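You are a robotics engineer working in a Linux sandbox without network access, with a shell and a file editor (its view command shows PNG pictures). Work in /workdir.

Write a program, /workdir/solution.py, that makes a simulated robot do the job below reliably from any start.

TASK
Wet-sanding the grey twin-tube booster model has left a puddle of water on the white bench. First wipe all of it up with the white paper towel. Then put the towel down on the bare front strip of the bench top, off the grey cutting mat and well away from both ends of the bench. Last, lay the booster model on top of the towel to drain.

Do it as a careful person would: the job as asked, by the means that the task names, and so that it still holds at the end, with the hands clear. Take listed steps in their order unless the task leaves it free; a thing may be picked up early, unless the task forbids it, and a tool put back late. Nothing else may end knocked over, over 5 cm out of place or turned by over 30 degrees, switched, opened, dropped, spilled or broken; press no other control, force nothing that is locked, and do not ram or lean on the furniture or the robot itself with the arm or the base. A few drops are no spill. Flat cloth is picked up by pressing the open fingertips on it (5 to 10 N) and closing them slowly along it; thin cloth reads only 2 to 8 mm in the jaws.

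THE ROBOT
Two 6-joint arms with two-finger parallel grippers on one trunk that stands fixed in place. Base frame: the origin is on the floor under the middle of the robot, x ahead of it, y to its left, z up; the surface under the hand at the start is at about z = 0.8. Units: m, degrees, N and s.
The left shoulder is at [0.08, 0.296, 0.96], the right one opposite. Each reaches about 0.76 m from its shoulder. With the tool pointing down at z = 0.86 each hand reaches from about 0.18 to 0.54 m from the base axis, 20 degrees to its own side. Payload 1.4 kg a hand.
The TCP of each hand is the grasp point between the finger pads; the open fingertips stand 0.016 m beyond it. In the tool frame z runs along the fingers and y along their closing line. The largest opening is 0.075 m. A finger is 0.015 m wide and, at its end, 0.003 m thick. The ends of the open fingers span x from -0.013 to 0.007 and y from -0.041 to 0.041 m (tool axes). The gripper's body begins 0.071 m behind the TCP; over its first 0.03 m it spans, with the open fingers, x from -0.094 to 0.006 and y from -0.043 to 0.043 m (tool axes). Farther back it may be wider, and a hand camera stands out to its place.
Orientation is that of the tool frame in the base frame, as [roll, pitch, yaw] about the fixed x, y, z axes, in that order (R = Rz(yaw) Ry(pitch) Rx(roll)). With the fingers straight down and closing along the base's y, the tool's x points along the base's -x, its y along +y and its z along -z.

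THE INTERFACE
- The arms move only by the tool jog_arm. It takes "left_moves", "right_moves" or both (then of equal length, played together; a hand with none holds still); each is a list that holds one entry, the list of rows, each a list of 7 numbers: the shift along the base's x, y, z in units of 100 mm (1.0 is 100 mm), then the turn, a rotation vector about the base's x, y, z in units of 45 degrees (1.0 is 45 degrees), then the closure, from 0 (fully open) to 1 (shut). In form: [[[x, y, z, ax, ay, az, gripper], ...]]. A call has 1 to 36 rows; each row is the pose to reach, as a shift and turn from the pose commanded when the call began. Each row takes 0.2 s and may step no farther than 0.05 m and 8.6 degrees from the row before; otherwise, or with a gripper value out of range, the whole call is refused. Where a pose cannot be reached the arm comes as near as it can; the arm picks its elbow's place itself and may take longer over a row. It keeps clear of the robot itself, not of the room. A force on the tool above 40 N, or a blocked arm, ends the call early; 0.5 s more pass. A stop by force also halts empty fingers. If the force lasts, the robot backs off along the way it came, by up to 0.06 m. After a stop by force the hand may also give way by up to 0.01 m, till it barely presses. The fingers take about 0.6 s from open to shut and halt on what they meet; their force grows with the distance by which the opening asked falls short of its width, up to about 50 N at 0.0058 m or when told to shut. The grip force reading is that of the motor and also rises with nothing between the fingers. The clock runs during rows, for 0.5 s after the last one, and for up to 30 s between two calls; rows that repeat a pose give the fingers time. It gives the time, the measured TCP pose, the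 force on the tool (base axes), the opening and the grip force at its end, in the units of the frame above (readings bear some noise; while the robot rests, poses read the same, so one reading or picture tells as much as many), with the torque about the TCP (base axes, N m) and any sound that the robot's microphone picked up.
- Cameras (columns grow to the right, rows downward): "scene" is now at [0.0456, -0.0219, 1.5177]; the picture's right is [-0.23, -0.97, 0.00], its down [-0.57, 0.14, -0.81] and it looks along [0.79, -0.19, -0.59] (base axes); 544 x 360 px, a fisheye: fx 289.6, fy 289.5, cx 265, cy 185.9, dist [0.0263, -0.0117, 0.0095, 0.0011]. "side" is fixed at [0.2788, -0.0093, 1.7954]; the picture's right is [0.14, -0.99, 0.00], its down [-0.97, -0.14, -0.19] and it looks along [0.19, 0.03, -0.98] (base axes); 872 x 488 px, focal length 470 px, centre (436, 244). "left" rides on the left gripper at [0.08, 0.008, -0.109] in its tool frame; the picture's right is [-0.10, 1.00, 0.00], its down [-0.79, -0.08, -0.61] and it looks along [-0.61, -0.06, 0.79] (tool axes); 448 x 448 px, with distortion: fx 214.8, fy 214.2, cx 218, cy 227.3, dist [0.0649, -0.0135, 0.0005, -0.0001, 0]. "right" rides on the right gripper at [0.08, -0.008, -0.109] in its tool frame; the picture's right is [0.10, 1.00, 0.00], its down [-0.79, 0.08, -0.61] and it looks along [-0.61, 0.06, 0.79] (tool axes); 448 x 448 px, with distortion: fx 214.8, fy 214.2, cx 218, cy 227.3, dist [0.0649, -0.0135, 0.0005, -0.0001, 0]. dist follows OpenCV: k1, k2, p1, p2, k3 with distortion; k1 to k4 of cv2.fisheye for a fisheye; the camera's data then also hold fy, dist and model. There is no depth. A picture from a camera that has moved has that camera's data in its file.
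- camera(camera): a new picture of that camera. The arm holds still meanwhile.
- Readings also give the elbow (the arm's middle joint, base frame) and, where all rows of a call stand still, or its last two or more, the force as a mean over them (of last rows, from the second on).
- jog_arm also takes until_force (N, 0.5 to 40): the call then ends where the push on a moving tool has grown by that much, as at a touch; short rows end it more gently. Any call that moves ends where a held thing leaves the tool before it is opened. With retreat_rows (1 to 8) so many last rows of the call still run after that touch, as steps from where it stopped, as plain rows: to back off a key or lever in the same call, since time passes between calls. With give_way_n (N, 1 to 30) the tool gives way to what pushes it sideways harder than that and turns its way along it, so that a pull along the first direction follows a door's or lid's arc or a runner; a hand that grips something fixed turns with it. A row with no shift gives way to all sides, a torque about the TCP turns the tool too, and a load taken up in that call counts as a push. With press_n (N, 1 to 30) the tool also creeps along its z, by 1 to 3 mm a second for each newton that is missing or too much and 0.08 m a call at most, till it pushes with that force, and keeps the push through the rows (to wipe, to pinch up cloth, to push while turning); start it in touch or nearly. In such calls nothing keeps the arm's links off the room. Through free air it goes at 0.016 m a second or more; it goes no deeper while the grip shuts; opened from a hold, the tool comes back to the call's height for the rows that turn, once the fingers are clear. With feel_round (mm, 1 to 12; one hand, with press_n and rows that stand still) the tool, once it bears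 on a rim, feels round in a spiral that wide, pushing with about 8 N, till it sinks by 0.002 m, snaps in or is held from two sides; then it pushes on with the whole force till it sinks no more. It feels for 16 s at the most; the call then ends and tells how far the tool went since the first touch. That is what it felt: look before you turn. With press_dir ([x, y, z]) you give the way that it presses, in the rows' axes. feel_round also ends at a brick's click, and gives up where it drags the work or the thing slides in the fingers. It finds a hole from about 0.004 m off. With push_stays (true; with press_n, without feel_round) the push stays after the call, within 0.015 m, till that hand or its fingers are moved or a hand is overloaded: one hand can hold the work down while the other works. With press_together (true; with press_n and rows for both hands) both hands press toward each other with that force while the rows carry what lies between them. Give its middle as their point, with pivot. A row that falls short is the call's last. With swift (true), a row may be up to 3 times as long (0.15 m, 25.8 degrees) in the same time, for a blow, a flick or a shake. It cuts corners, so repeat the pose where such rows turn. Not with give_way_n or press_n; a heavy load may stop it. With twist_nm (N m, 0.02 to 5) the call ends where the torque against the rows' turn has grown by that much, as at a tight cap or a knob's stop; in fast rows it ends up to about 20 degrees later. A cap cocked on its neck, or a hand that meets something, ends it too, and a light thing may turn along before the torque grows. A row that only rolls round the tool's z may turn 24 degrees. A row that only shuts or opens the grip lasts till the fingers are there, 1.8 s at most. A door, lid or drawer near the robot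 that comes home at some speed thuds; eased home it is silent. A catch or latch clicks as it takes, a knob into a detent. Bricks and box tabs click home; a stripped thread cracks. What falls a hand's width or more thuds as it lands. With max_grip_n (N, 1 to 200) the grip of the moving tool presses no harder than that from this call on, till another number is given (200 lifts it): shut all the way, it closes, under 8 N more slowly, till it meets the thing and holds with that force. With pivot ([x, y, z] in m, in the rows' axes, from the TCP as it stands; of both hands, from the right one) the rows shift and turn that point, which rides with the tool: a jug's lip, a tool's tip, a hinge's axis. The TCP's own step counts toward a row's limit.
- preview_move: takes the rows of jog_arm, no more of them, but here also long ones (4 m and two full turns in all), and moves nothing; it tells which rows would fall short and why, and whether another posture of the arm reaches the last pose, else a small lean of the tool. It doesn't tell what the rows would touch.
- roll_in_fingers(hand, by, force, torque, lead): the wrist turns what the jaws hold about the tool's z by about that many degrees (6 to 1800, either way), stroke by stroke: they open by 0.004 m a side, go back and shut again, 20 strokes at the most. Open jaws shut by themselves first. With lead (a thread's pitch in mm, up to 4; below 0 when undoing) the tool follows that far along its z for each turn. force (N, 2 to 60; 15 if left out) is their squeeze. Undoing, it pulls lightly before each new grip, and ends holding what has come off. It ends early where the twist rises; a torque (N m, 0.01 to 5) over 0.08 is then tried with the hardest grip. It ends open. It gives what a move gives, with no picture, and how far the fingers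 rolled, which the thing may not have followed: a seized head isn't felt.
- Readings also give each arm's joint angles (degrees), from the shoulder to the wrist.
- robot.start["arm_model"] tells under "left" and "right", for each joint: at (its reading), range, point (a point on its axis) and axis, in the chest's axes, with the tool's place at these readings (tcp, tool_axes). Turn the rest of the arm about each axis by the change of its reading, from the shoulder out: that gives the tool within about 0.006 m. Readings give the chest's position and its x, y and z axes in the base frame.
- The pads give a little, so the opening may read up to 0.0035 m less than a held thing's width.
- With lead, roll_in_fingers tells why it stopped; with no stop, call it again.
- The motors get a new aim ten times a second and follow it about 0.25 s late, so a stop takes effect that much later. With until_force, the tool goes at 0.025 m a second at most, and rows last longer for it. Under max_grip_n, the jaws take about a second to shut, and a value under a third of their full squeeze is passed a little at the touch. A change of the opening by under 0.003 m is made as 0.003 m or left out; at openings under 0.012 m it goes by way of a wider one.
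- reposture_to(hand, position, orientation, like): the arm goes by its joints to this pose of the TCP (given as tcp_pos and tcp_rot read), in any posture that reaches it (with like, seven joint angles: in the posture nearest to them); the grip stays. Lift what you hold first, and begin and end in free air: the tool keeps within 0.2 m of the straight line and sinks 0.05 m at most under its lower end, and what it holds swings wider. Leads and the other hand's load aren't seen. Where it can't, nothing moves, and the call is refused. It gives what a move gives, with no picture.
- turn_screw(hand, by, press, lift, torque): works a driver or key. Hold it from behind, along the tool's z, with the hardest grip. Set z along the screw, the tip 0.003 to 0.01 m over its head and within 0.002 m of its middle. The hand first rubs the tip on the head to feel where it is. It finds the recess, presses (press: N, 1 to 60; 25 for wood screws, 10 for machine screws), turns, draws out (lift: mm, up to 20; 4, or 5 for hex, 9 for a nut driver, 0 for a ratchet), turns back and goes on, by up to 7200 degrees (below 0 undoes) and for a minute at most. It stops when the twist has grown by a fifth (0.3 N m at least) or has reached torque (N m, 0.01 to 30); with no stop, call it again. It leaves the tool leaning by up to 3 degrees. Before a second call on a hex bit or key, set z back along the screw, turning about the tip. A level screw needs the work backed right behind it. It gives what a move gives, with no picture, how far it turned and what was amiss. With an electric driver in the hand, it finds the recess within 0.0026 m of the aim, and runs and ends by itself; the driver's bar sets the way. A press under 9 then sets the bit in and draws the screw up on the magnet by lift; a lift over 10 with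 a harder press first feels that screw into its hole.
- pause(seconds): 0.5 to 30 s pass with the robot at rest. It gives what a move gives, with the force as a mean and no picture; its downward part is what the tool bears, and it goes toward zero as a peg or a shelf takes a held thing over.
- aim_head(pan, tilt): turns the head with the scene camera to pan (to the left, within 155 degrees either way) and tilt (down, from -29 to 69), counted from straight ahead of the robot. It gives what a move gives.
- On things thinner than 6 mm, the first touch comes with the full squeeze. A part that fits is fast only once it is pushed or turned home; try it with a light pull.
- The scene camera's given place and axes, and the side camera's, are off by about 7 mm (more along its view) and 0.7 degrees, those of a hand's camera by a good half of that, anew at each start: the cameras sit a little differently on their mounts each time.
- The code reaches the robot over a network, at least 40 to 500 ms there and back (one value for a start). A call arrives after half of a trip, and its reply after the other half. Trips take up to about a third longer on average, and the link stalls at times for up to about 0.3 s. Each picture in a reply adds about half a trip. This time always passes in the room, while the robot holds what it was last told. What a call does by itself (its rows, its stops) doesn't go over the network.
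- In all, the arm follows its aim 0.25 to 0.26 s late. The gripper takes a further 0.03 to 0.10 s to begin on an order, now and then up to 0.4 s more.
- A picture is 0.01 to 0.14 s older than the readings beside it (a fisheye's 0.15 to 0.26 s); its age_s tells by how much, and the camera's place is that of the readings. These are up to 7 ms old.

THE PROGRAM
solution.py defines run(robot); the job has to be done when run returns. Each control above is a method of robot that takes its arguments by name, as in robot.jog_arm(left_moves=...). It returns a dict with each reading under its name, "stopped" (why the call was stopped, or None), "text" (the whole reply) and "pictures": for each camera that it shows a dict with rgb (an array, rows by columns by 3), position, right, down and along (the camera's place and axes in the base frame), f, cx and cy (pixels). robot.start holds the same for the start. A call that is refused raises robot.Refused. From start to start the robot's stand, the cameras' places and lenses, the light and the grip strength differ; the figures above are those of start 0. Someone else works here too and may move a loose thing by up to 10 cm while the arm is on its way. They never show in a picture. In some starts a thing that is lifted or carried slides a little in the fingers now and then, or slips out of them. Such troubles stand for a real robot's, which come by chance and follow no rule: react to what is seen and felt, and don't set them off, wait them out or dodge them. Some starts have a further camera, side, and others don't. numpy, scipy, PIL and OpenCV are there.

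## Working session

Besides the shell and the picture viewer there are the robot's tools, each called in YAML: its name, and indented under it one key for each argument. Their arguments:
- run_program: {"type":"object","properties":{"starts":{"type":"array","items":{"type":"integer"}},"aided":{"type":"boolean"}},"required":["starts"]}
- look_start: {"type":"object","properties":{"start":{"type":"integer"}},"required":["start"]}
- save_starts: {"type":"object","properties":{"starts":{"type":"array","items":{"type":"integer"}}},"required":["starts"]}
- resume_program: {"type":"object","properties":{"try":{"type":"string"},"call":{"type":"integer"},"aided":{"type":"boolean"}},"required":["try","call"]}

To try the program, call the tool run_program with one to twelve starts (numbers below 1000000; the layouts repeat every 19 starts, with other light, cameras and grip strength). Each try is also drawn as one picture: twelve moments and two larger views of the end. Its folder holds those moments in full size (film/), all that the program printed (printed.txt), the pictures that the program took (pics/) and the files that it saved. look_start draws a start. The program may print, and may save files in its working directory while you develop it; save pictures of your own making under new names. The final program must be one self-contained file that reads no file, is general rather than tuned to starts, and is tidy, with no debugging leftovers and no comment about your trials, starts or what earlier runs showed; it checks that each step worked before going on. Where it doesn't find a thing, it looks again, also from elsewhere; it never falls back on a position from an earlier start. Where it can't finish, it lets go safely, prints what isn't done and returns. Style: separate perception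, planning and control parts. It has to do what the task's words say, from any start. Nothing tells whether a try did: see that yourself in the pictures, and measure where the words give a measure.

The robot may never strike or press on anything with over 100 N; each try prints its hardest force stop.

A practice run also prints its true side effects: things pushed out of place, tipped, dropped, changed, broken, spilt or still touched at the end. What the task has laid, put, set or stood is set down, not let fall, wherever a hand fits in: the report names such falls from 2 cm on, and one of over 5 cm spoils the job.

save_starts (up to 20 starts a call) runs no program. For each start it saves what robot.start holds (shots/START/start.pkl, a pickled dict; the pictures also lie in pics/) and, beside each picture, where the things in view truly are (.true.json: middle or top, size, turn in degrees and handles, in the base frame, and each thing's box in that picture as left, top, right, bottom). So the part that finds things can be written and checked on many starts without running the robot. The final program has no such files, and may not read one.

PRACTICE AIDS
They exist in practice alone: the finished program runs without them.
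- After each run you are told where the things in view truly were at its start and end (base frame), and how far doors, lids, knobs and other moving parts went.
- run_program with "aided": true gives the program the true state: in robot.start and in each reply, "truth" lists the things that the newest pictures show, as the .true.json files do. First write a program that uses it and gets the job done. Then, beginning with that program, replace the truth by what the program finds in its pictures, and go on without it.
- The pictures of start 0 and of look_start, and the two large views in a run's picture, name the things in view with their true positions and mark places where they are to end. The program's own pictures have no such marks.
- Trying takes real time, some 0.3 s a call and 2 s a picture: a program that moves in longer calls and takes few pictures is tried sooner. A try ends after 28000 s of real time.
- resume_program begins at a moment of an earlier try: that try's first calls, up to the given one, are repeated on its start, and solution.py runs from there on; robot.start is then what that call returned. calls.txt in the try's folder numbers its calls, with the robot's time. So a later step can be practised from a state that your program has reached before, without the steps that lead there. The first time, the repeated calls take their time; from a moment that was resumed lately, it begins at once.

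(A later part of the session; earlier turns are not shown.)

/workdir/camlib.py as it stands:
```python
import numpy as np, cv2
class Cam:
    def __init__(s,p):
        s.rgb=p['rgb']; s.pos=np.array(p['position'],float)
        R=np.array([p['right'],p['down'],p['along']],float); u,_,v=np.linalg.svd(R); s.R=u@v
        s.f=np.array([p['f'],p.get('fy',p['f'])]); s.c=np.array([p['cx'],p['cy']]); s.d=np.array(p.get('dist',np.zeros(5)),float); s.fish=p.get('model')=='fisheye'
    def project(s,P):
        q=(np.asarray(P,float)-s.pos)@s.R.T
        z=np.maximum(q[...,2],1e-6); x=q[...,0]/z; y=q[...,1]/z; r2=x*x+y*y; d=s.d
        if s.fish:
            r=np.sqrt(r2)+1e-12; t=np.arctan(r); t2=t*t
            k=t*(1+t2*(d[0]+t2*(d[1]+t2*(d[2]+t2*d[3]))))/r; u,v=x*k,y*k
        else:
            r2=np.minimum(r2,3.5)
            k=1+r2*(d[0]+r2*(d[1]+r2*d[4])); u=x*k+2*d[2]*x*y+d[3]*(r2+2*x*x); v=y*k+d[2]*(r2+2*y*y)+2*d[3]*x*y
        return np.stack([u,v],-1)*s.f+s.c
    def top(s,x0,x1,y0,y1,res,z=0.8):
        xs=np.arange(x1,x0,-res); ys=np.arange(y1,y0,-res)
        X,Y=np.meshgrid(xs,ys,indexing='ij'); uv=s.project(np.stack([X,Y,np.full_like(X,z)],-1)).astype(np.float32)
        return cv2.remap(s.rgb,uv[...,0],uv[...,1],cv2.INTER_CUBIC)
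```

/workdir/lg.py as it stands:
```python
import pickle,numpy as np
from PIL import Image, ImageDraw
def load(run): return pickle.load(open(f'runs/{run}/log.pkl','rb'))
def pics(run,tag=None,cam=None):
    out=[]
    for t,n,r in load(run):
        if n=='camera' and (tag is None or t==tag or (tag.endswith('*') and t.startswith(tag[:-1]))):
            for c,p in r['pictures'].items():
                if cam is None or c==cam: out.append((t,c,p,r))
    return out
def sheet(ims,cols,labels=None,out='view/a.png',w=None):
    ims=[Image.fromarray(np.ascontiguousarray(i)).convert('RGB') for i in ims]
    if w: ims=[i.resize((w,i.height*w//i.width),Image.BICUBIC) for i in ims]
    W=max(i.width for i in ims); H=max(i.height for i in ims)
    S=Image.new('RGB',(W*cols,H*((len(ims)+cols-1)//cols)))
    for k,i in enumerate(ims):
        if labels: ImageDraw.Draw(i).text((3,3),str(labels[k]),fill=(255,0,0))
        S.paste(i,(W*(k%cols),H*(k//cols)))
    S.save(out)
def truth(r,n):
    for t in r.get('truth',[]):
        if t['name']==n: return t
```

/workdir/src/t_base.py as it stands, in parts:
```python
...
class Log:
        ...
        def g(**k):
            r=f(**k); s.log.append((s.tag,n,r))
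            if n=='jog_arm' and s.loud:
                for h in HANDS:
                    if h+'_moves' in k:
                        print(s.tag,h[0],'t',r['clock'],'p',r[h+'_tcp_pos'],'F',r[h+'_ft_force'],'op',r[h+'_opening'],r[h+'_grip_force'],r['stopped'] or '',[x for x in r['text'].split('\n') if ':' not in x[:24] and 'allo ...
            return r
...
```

View /workdir/view/a.png

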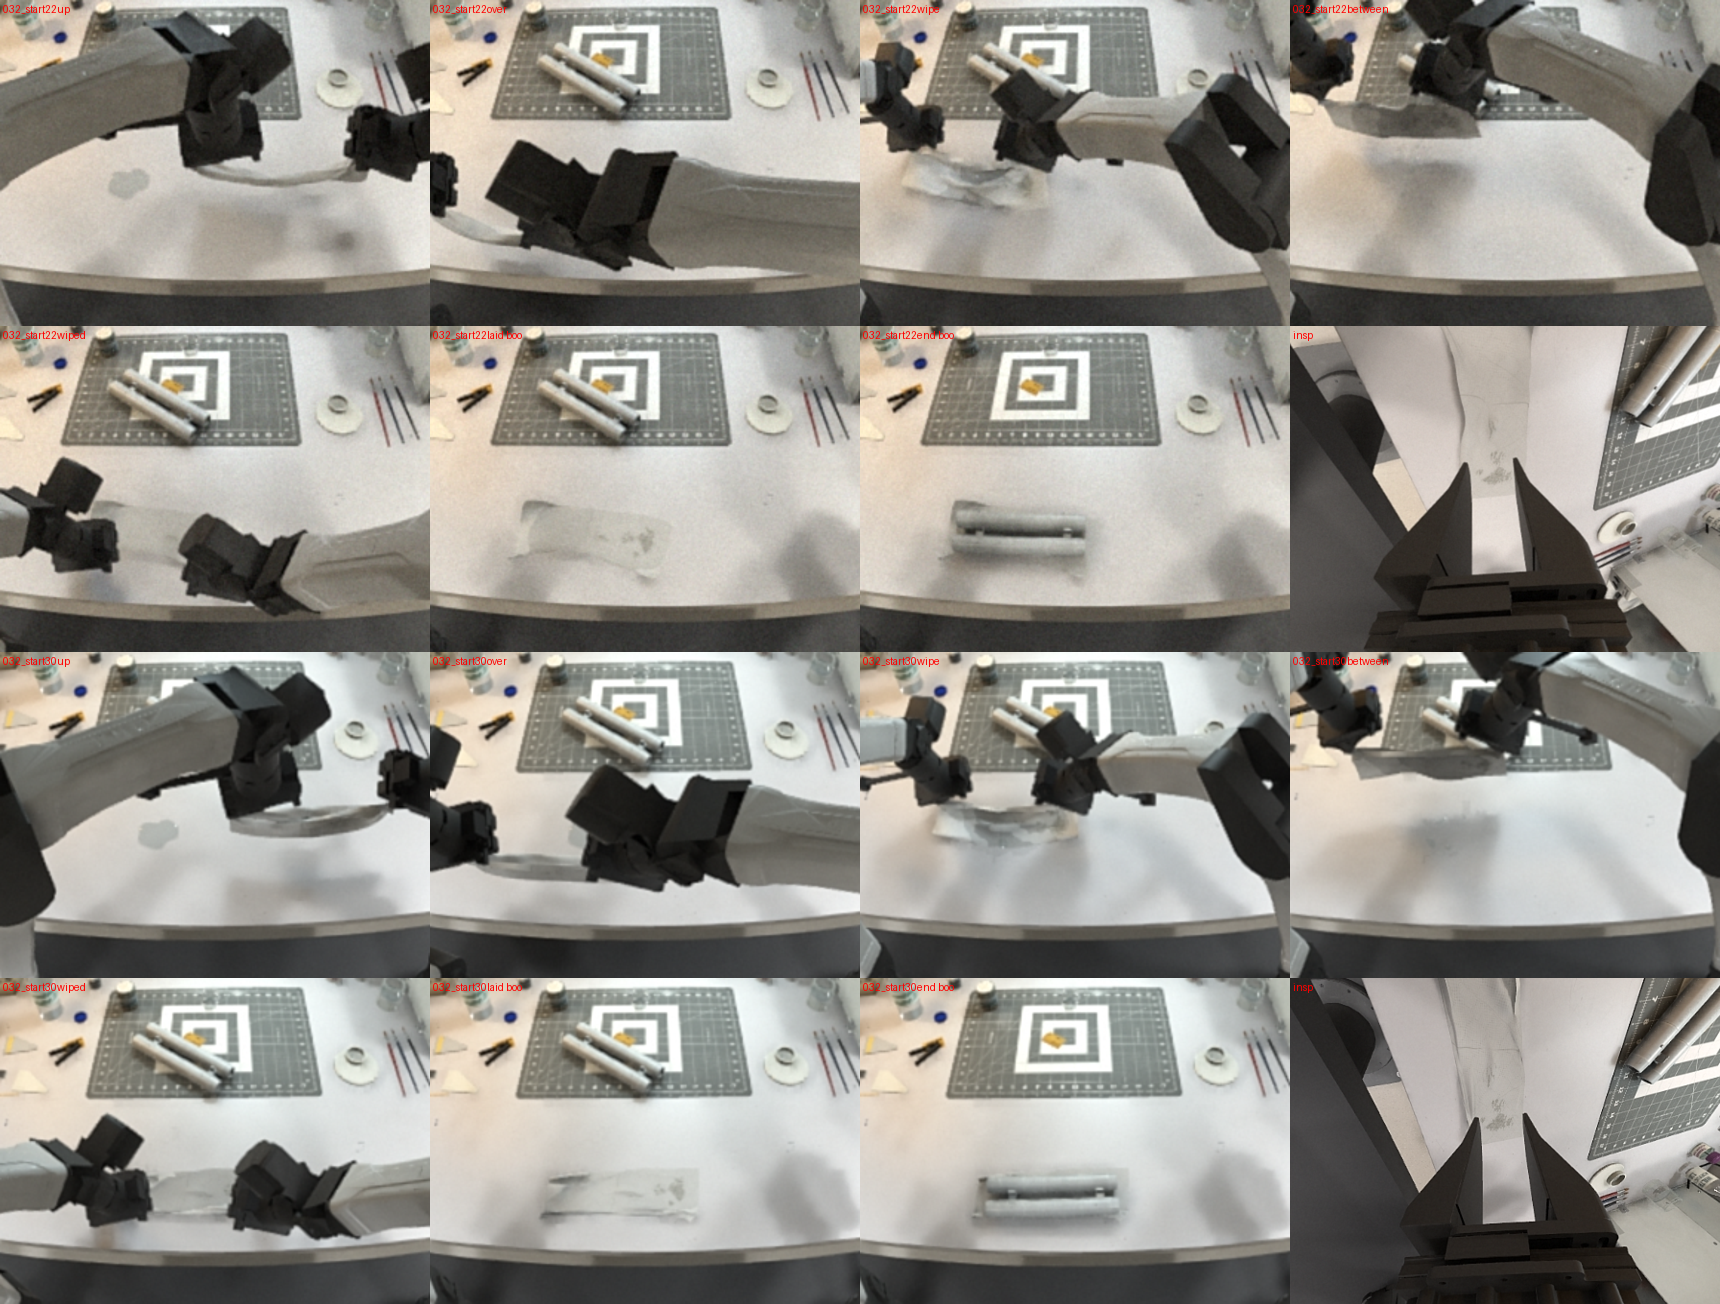

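```bash
cd /workdir && python -c "
from lg import *
from camlib import Cam
ims=[];lab=[]
for run in ('032_start26','032_start22','032_start30'):
    for tag in('hover110','hover50','pressed','pinched'):
        for t,c,p,r in pics(run,tag,'left'):
            ims.append(p['rgb']); lab.append(run+t)
sheet(ims,4,lab,w=430)
"
```

```text
(no output)
```

View /workdir/view/a.png

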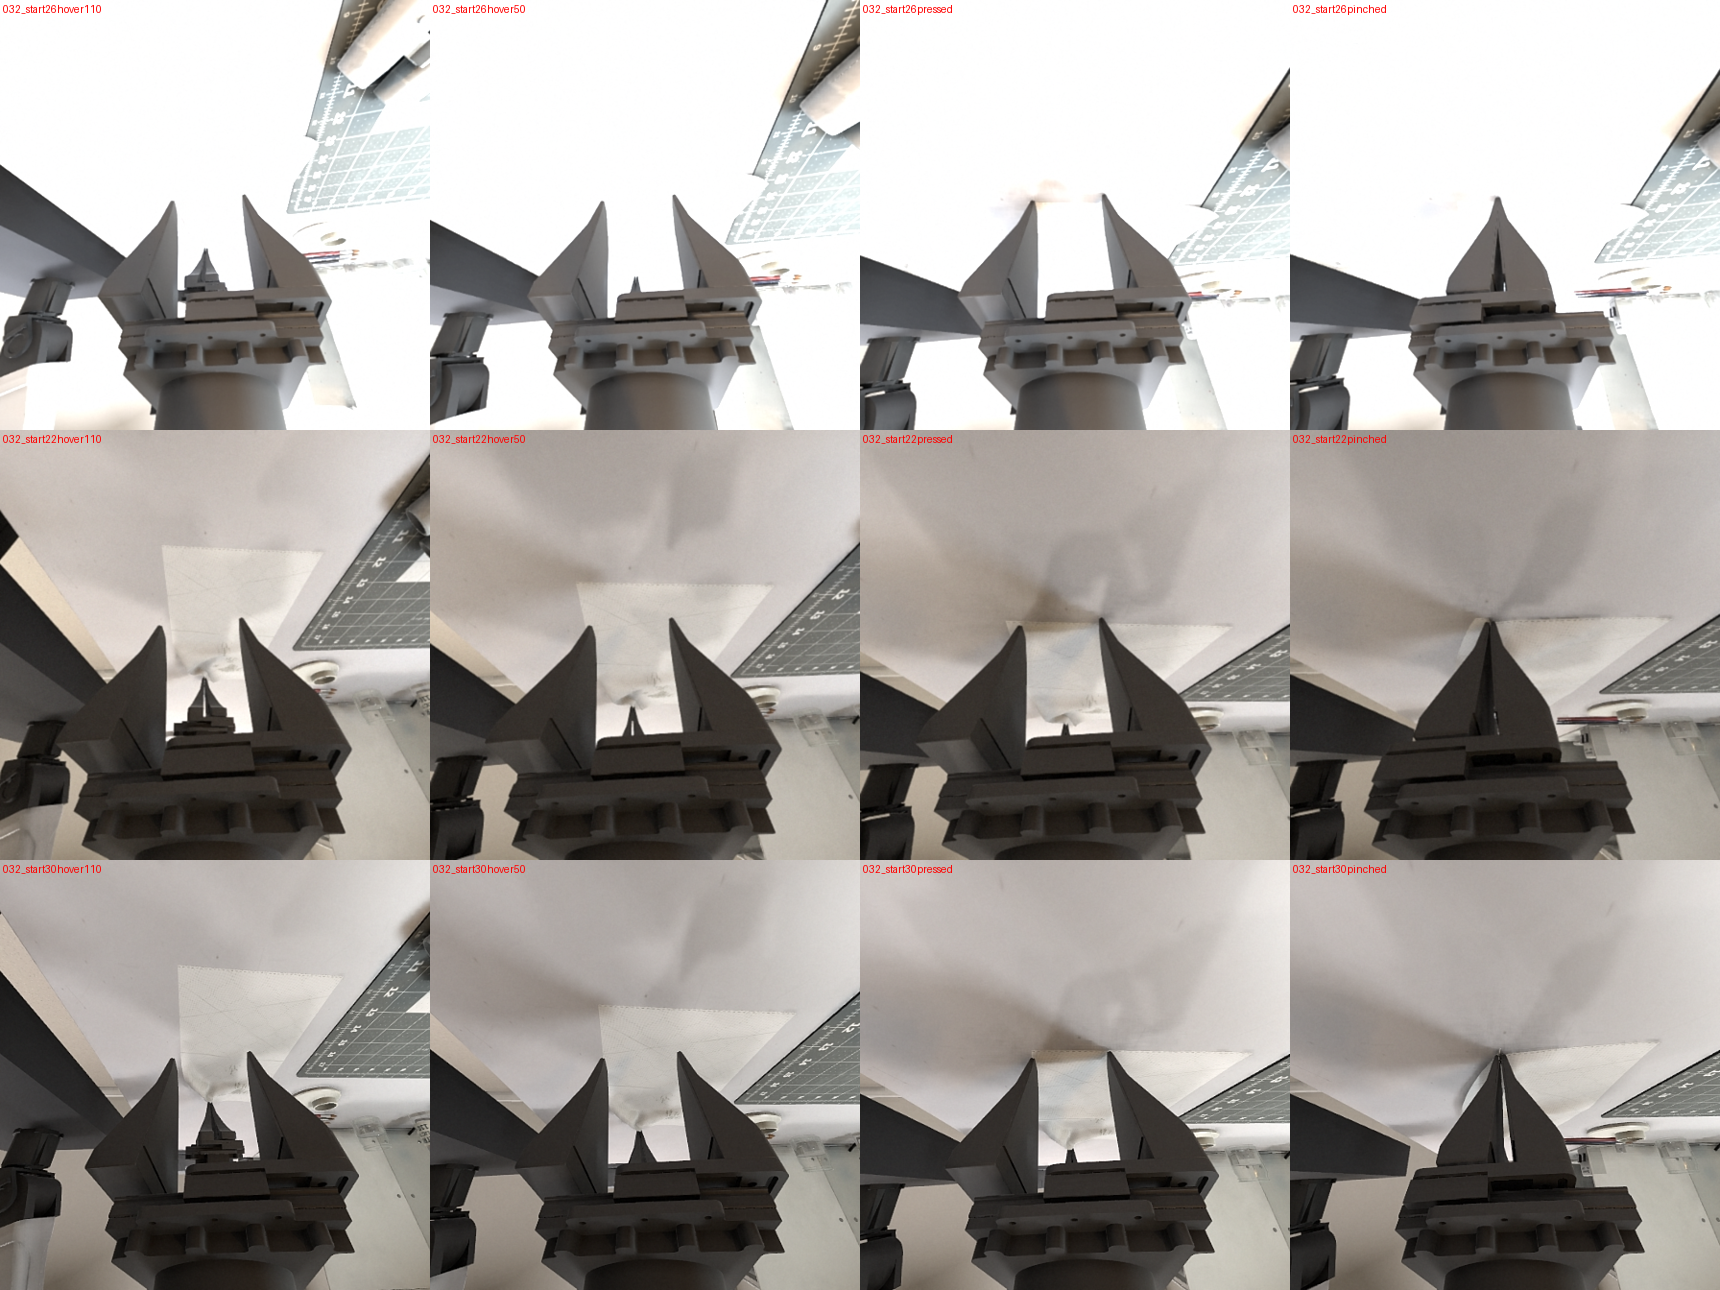

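save_starts:
  starts: [100,101,102,103,104,105,106,107,108,109,110,111,112,113,114,115,116,117,118,119]

```text
shots/100: start.pkl, pics/000_scene.true.json, pics/000_right.true.json, pics/000_left.true.json, pics/000_side.true.json
shots/101: start.pkl, pics/000_scene.true.json, pics/000_right.true.json, pics/000_left.true.json, pics/000_side.true.json
shots/102: start.pkl, pics/000_scene.true.json, pics/000_right.true.json, pics/000_left.true.json, pics/000_side.true.json
shots/103: start.pkl, pics/000_scene.true.json, pics/000_right.true.json, pics/000_left.true.json, pics/000_side.true.json
shots/104: start.pkl, pics/000_scene.true.json, pics/000_right.true.json, pics/000_left.true.json, pics/000_side.true.json
shots/105: start.pkl, pics/000_scene.true.json, pics/000_right.true.json, pics/000_left.true.json, pics/000_side.true.json
shots/106: start.pkl, pics/000_scene.true.json, pics/000_right.true.json, pics/000_left.true.json, pics/000_side.true.json
shots/107: start.pkl, pics/000_scene.true.json, pics/000_right.true.json, pics/000_left.true.json, pics/000_side.true.json
shots/108: start.pkl, pics/000_scene.true.json, pics/000_right.true.json, pics/000_left.true.json, pics/000_side.true.json
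shots/109: start.pkl, pics/000_scene.true.json, pics/000_right.true.json, pics/000_left.true.json, pics/000_side.true.json
shots/110: start.pkl, pics/000_scene.true.json, pics/000_right.true.json, pics/000_left.true.json, pics/000_side.true.json
shots/111: start.pkl, pics/000_scene.true.json, pics/000_right.true.json, pics/000_left.true.json, pics/000_side.true.json
shots/112: start.pkl, pics/000_scene.true.json, pics/000_right.true.json, pics/000_left.true.json, pics/000_side.true.json
shots/113: start.pkl, pics/000_scene.true.json, pics/000_right.true.json, pics/000_left.true.json, pics/000_side.true.json
shots/114: start.pkl, pics/000_scene.true.json, pics/000_right.true.json, pics/000_left.true.json, pics/000_side.true.json
shots/115: start.pkl, pics/000_scene.true.json, pics/000_right.true.json, pics/000_left.true.json, pics/000_side.true.json
shots/116: start.pkl, pics/000_scene.true.json, pics/000_right.true.json, pics/000_left.true.json, pics/000_side.true.json
shots/117: start.pkl, pics/000_scene.true.json, pics/000_right.true.json, pics/000_left.true.json, pics/000_side.true.json
shots/118: start.pkl, pics/000_scene.true.json, pics/000_right.true.json, pics/000_left.true.json, pics/000_side.true.json
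shots/119: start.pkl, pics/000_scene.true.json, pics/000_right.true.json, pics/000_left.true.json, pics/000_side.true.json
```

save_starts:
  starts: [120,121,122,123,124,125,126,127,128,129,130,131,132,133,134,135,136,137,138,139]

```text
shots/120: start.pkl, pics/000_scene.true.json, pics/000_right.true.json, pics/000_left.true.json, pics/000_side.true.json
shots/121: start.pkl, pics/000_scene.true.json, pics/000_right.true.json, pics/000_left.true.json, pics/000_side.true.json
shots/122: start.pkl, pics/000_scene.true.json, pics/000_right.true.json, pics/000_left.true.json, pics/000_side.true.json
shots/123: start.pkl, pics/000_scene.true.json, pics/000_right.true.json, pics/000_left.true.json, pics/000_side.true.json
shots/124: start.pkl, pics/000_scene.true.json, pics/000_right.true.json, pics/000_left.true.json, pics/000_side.true.json
shots/125: start.pkl, pics/000_scene.true.json, pics/000_right.true.json, pics/000_left.true.json, pics/000_side.true.json
shots/126: start.pkl, pics/000_scene.true.json, pics/000_right.true.json, pics/000_left.true.json, pics/000_side.true.json
shots/127: start.pkl, pics/000_scene.true.json, pics/000_right.true.json, pics/000_left.true.json, pics/000_side.true.json
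shots/128: start.pkl, pics/000_scene.true.json, pics/000_right.true.json, pics/000_left.true.json, pics/000_side.true.json
shots/129: start.pkl, pics/000_scene.true.json, pics/000_right.true.json, pics/000_left.true.json, pics/000_side.true.json
shots/130: start.pkl, pics/000_scene.true.json, pics/000_right.true.json, pics/000_left.true.json, pics/000_side.true.json
shots/131: start.pkl, pics/000_scene.true.json, pics/000_right.true.json, pics/000_left.true.json, pics/000_side.true.json
shots/132: start.pkl, pics/000_scene.true.json, pics/000_right.true.json, pics/000_left.true.json, pics/000_side.true.json
shots/133: start.pkl, pics/000_scene.true.json, pics/000_right.true.json, pics/000_left.true.json, pics/000_side.true.json
shots/134: start.pkl, pics/000_scene.true.json, pics/000_right.true.json, pics/000_left.true.json, pics/000_side.true.json
shots/135: start.pkl, pics/000_scene.true.json, pics/000_right.true.json, pics/000_left.true.json, pics/000_side.true.json
shots/136: start.pkl, pics/000_scene.true.json, pics/000_right.true.json, pics/000_left.true.json, pics/000_side.true.json
shots/137: start.pkl, pics/000_scene.true.json, pics/000_right.true.json, pics/000_left.true.json, pics/000_side.true.json
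shots/138: start.pkl, pics/000_scene.true.json, pics/000_right.true.json, pics/000_left.true.json, pics/000_side.true.json
shots/139: start.pkl, pics/000_scene.true.json, pics/000_right.true.json, pics/000_left.true.json, pics/000_side.true.json
```

save_starts:
  starts: [140,141,142,143,144,145,146,147,148,149,150,151,152,153,154,155,156,157,158,159]

```text
shots/140: start.pkl, pics/000_scene.true.json, pics/000_right.true.json, pics/000_left.true.json, pics/000_side.true.json
shots/141: start.pkl, pics/000_scene.true.json, pics/000_right.true.json, pics/000_left.true.json, pics/000_side.true.json
shots/142: start.pkl, pics/000_scene.true.json, pics/000_right.true.json, pics/000_left.true.json, pics/000_side.true.json
shots/143: start.pkl, pics/000_scene.true.json, pics/000_right.true.json, pics/000_left.true.json, pics/000_side.true.json
shots/144: start.pkl, pics/000_scene.true.json, pics/000_right.true.json, pics/000_left.true.json, pics/000_side.true.json
shots/145: start.pkl, pics/000_scene.true.json, pics/000_right.true.json, pics/000_left.true.json, pics/000_side.true.json
shots/146: start.pkl, pics/000_scene.true.json, pics/000_right.true.json, pics/000_left.true.json, pics/000_side.true.json
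shots/147: start.pkl, pics/000_scene.true.json, pics/000_right.true.json, pics/000_left.true.json, pics/000_side.true.json
shots/148: start.pkl, pics/000_scene.true.json, pics/000_right.true.json, pics/000_left.true.json, pics/000_side.true.json
shots/149: start.pkl, pics/000_scene.true.json, pics/000_right.true.json, pics/000_left.true.json, pics/000_side.true.json
shots/150: start.pkl, pics/000_scene.true.json, pics/000_right.true.json, pics/000_left.true.json, pics/000_side.true.json
shots/151: start.pkl, pics/000_scene.true.json, pics/000_right.true.json, pics/000_left.true.json, pics/000_side.true.json
shots/152: start.pkl, pics/000_scene.true.json, pics/000_right.true.json, pics/000_left.true.json, pics/000_side.true.json
shots/153: start.pkl, pics/000_scene.true.json, pics/000_right.true.json, pics/000_left.true.json, pics/000_side.true.json
shots/154: start.pkl, pics/000_scene.true.json, pics/000_right.true.json, pics/000_left.true.json, pics/000_side.true.json
shots/155: start.pkl, pics/000_scene.true.json, pics/000_right.true.json, pics/000_left.true.json, pics/000_side.true.json
shots/156: start.pkl, pics/000_scene.true.json, pics/000_right.true.json, pics/000_left.true.json, pics/000_side.true.json
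shots/157: start.pkl, pics/000_scene.true.json, pics/000_right.true.json, pics/000_left.true.json, pics/000_side.true.json
shots/158: start.pkl, pics/000_scene.true.json, pics/000_right.true.json, pics/000_left.true.json, pics/000_side.true.json
shots/159: start.pkl, pics/000_scene.true.json, pics/000_right.true.json, pics/000_left.true.json, pics/000_side.true.json
```

```bash
cd /workdir && cat > expo.py <<'EOF'
import pickle,glob,numpy as np
from camlib import Cam
rows=[]
for s in list(range(19))+list(range(100,160)):
    d=pickle.load(open(f'shots/{s}/start.pkl','rb')); o=[s]
    for c in('scene','left','right','side'):
        if c not in d['pictures']: o+=[0,0]; continue
        p=d['pictures'][c]; t=Cam(p).top(0.24,0.46,-0.3,0.4,0.004).reshape(-1,3).astype(float); g=t.mean(1); k=g>np.percentile(g,60)
        if c in('left','right'):
            t=p['rgb'][:200].reshape(-1,3).astype(float); g=t.mean(1); k=g>np.percentile(g,50)
        o+=[np.median(g[k]),(t[k].max(1)>=253).mean()]
    rows.append(o)
a=np.array(rows); np.set_printoptions(precision=2,suppress=True,linewidth=200)
for i,c in enumerate(('scene','left','right','side')):
    v=a[:,1+2*i]; print(c,np.percentile(v,[0,5,25,50,75,90,100]),'sat:',[(int(s),int(m),round(f,1)) for s,m,f in zip(a[:,0],v,a[:,2+2*i]) if f>0.15],'dark',[(int(s),int(m)) for s,m in zip(a[:,0],v) if m<110])
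import json
for s in range(100,160):
    j=json.load(open(f'shots/{s}/pics/000_side.true.json')); j=j if isinstance(j,list) else j.get('things',j)
    t={x['name']:x for x in j}
    print(s,t['paper towel']['centre'][:2] if 'paper towel' in t else None,t['twin booster model']['centre'][:2] if 'twin booster model' in t else None,end='; ') if s<120 else 0
EOF
python expo.py
```

```text
scene [183.   192.   204.5  217.67 227.   237.73 255.  ] sat: [(1, 234, np.float64(0.2)), (3, 233, np.float64(0.6)), (5, 230, np.float64(0.3)), (10, 222, np.float64(0.7)), (121, 238, np.float64(0.3)), (125, 241, np.float64(0.3)), (126, 255, np.float64(1.0)), (128, 246, np.float64(0.5)), (135, 247, np.float64(0.7)), (138, 235, np.float64(0.2)), (140, 241, np.float64(0.3)), (149, 247, np.float64(0.8)), (150, 236, np.float64(0.2)), (159, 237, np.float64(0.4))] dark []
left [163.   179.27 199.83 213.   224.33 234.73 255.  ] sat: [(0, 228, np.float64(0.2)), (4, 243, np.float64(0.3)), (7, 250, np.float64(1.0)), (110, 242, np.float64(0.7)), (130, 218, np.float64(0.2)), (131, 239, np.float64(0.8)), (144, 255, np.float64(1.0)), (146, 225, np.float64(0.2)), (150, 236, np.float64(0.3)), (151, 236, np.float64(1.0)), (159, 236, np.float64(0.4))] dark []
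right [174.67 181.2  197.17 207.67 219.83 233.   255.  ] sat: [(1, 243, np.float64(0.9)), (18, 254, np.float64(1.0)), (100, 226, np.float64(0.2)), (106, 255, np.float64(1.0)), (118, 232, np.float64(0.2)), (127, 235, np.float64(0.3)), (128, 219, np.float64(0.2)), (130, 246, np.float64(0.9)), (138, 237, np.float64(0.4)), (143, 232, np.float64(0.7)), (146, 239, np.float64(0.4)), (157, 251, np.float64(0.7))] dark []
side [140.   170.23 183.5  190.   197.33 209.33 227.33] sat: [(120, 227, np.float64(0.2))] dark []
100 [0.61, -0.11] [0.603, 0.096]; 101 [0.61, -0.06] [0.603, 0.146]; 102 [0.61, -0.16] [0.603, 0.046]; 103 [0.61, -0.11] [0.603, 0.097]; 104 [0.61, -0.06] [0.603, 0.146]; 105 [0.61, -0.16] [0.603, 0.046]; 106 [0.61, -0.11] [0.603, 0.096]; 107 [0.61, -0.06] [0.603, 0.147]; 108 [0.61, -0.16] [0.603, 0.046]; 109 [0.61, -0.11] [0.603, 0.096]; 110 [0.61, -0.16] [0.603, 0.047]; 111 [0.61, -0.11] [0.603, 0.096]; 112 [0.61, -0.11] [0.603, 0.097]; 113 [0.61, -0.11] [0.603, 0.096]; 114 [0.61, -0.06] [0.603, 0.146]; 115 [0.61, -0.16] [0.603, 0.046]; 116 [0.61, -0.11] [0.603, 0.096]; 117 [0.61, -0.06] [0.603, 0.146]; 118 [0.61, -0.16] [0.603, 0.046]; 119 [0.61, -0.11] [0.603, 0.096]; 
```

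```bash
cd /workdir && python -c "
from lg import *
from camlib import Cam
ims=[];lab=[]
for s in (126,149,135,10):
    d=pickle.load(open(f'shots/{s}/start.pkl','rb'))
    for c in('scene','side','left'):
        ims.append(Cam(d['pictures'][c]).top(0.15,0.9,-0.45,0.45,0.002)); lab.append(f'{s} {c}')
sheet(ims,3,lab,w=450)
for t,n,r in load('032_start26'):
    for c,p in r.get('pictures',{}).items(): print(t,c,p['rgb'].mean().round(),(p['rgb'].min(2)>252).mean().round(2),end='; ')
"
```

```text
start scene 149.0 0.04; start right 146.0 0.0; start left 212.0 0.68; start side 157.0 0.0; survey scene 169.0 0.06; hover110 right 151.0 0.0; hover50 right 141.0 0.0; pressed right 133.0 0.0; pinched right 143.0 0.0; swung scene 163.0 0.05; pushed scene 165.0 0.04; hover110 left 206.0 0.6; hover50 left 210.0 0.63; pressed left 213.0 0.66; pinched left 214.0 0.68; 
```

View /workdir/view/a.png

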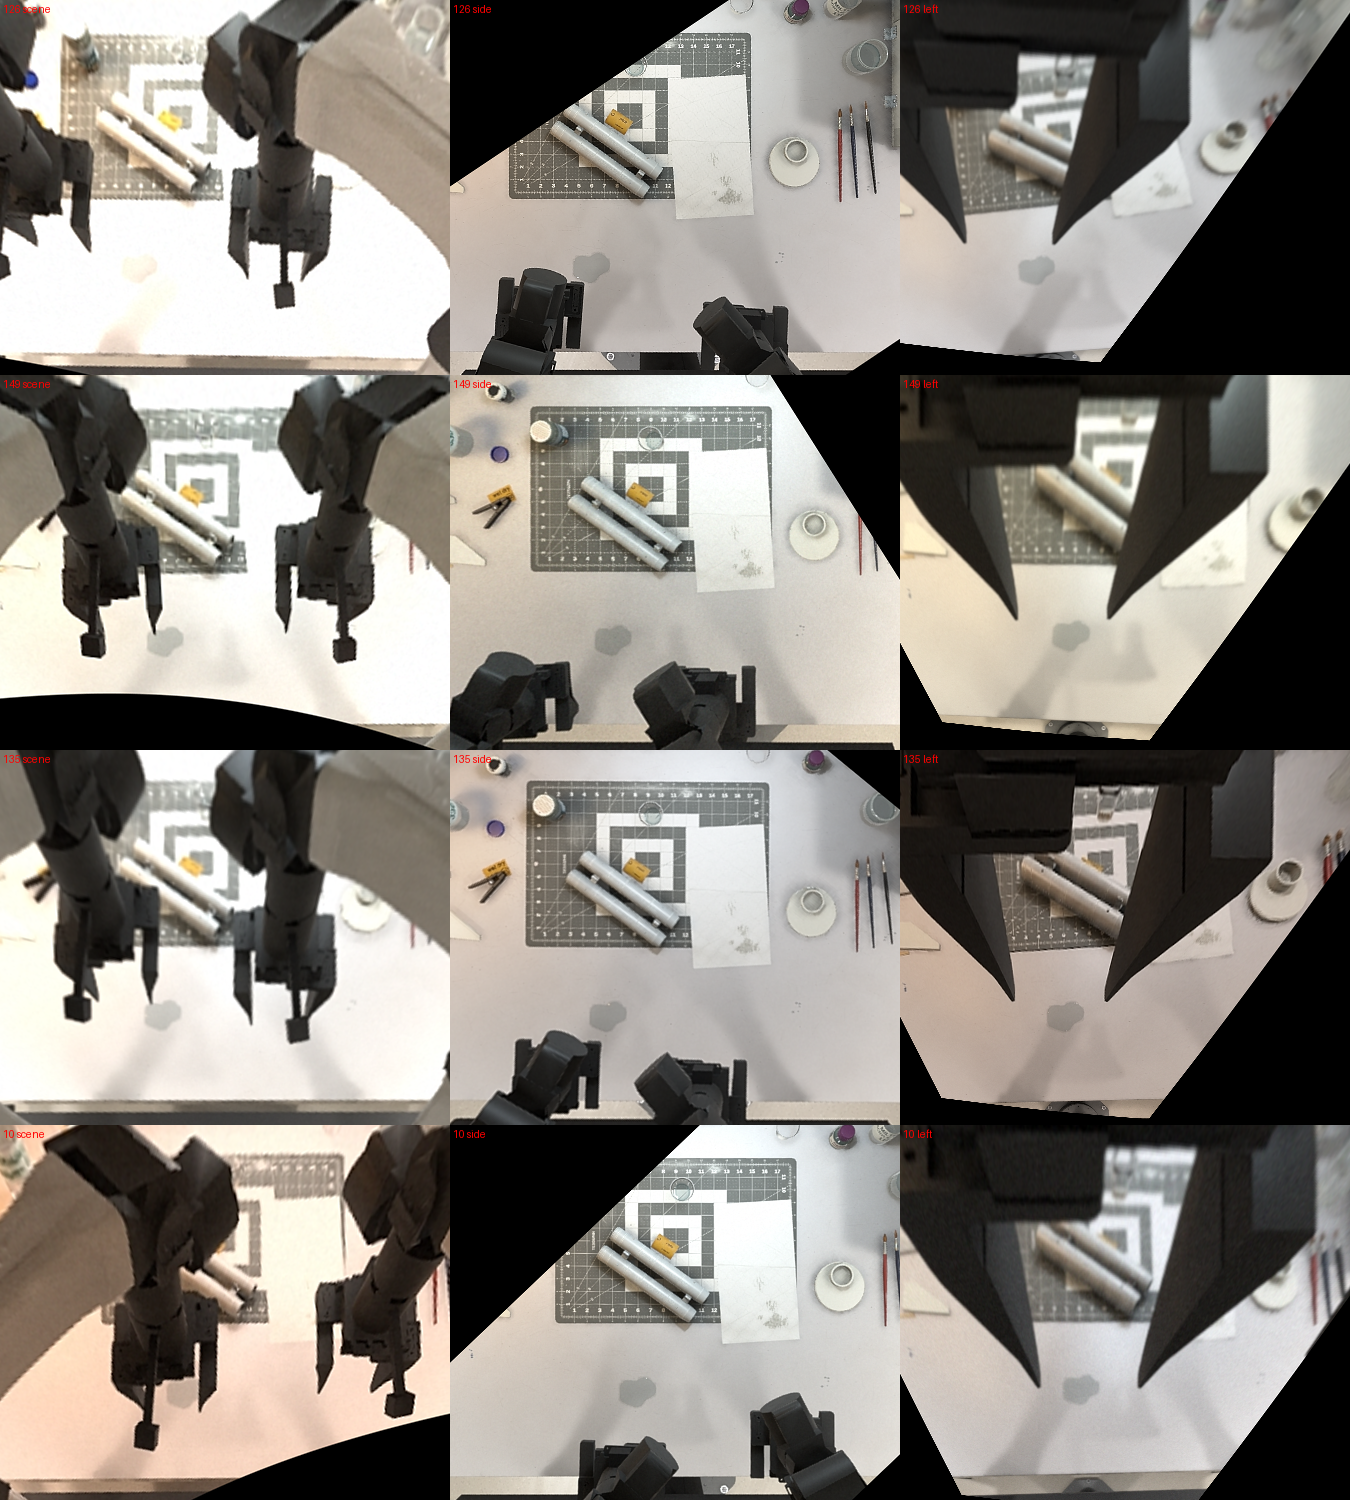

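```bash
cd /workdir && cat > vw.py <<'EOF'
from lg import *
from camlib import Cam
import sys,cv2
def enh(t):
    f=np.log(t.astype(np.float32)+1); L=f.mean(2); g=cv2.GaussianBlur(f[...,1]-(f[...,0]+f[...,2])/2,(0,0),2)
    hp=L-cv2.GaussianBlur(L,(0,0),12)
    return np.clip(128+hp*1200,0,255).astype(np.uint8),np.clip(100+(g-np.median(g))*6000,0,255).astype(np.uint8)
if __name__=='__main__':
    ims=[];lab=[]
    for run in sys.argv[1:]:
        y0={'22':0.05,'30':0}.get(run[-2:],0)
        for tag,c in(('between','left'),('between','scene'),('inspect','left'),('laid boo','scene')):
            t=Cam(pics(run,tag,c)[0][2]).top(0.2,0.52,y0-0.12,y0+0.32,0.001); a,b=enh(t); ims+=[a,b]; lab+=[run+tag+c,'g']
    sheet(ims,4,lab,w=420)
EOF
python vw.py 032_start22 032_start30
```

```text
(no output)
```

View /workdir/view/a.png

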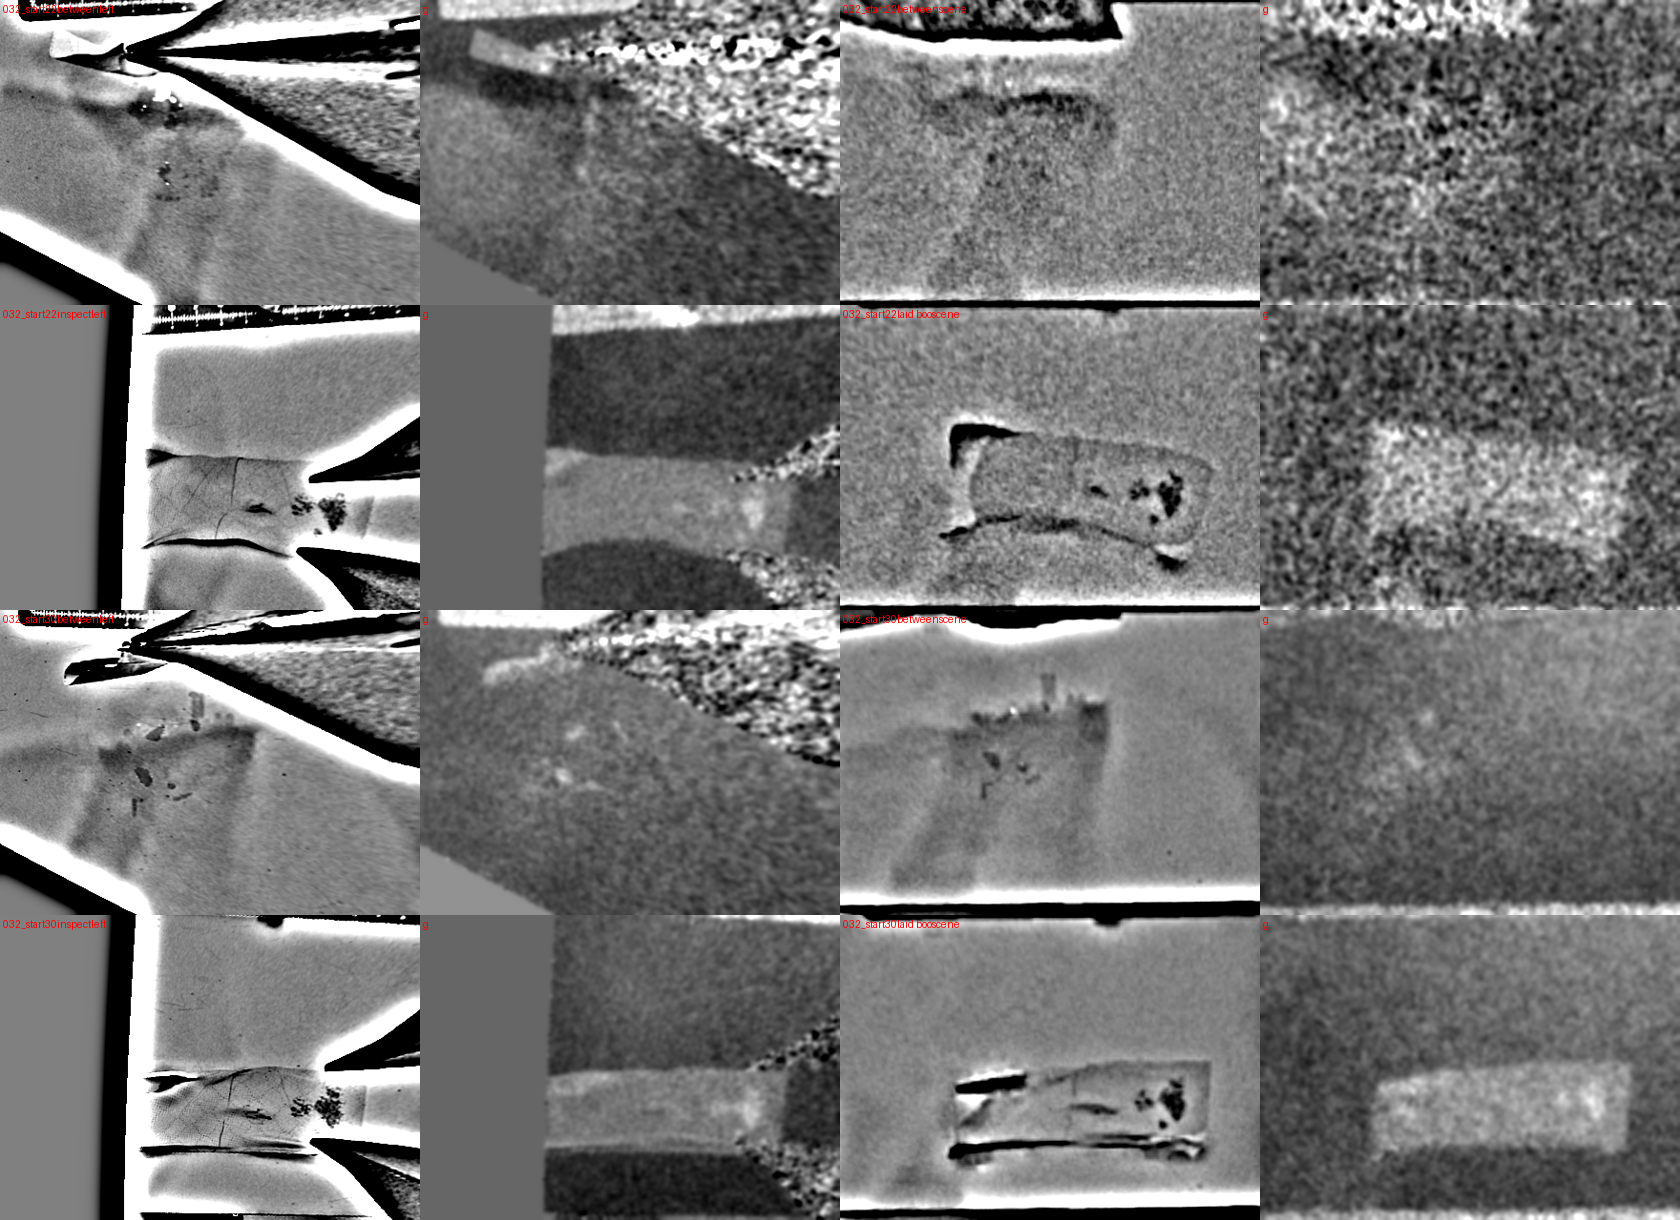

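```bash
cd /workdir && python -c "
from lg import *
from camlib import Cam
import cv2
ims=[];lab=[]
def Y(run):
    return truth([r for t,n,r in load(run) if t=='survey' and n=='camera'][0],'twin booster model')['centre'][1]-0.096
for run in ('032_start22','032_start30','013_start3','014_start29'):
    y0=Y(run)
    for tag,c in(('laid boo','scene'),('boo100','left'),('boo45','left')):
        ims.append(Cam(pics(run,tag,c)[0][2]).top(0.45,0.75,y0-0.06,y0+0.24,0.001,z=0.817)); lab.append(run+tag)
    ims.append(Cam(pics(run,'end boo','scene')[0][2]).top(0.17,0.47,y0-0.08,y0+0.22,0.001,z=0.817)); lab.append('end')
    ims.append(pics(run,'boo lifted','left')[0][2]['rgb']); lab.append('lifted')
sheet(ims,5,lab,w=320)
"
```

```text
(no output)
```

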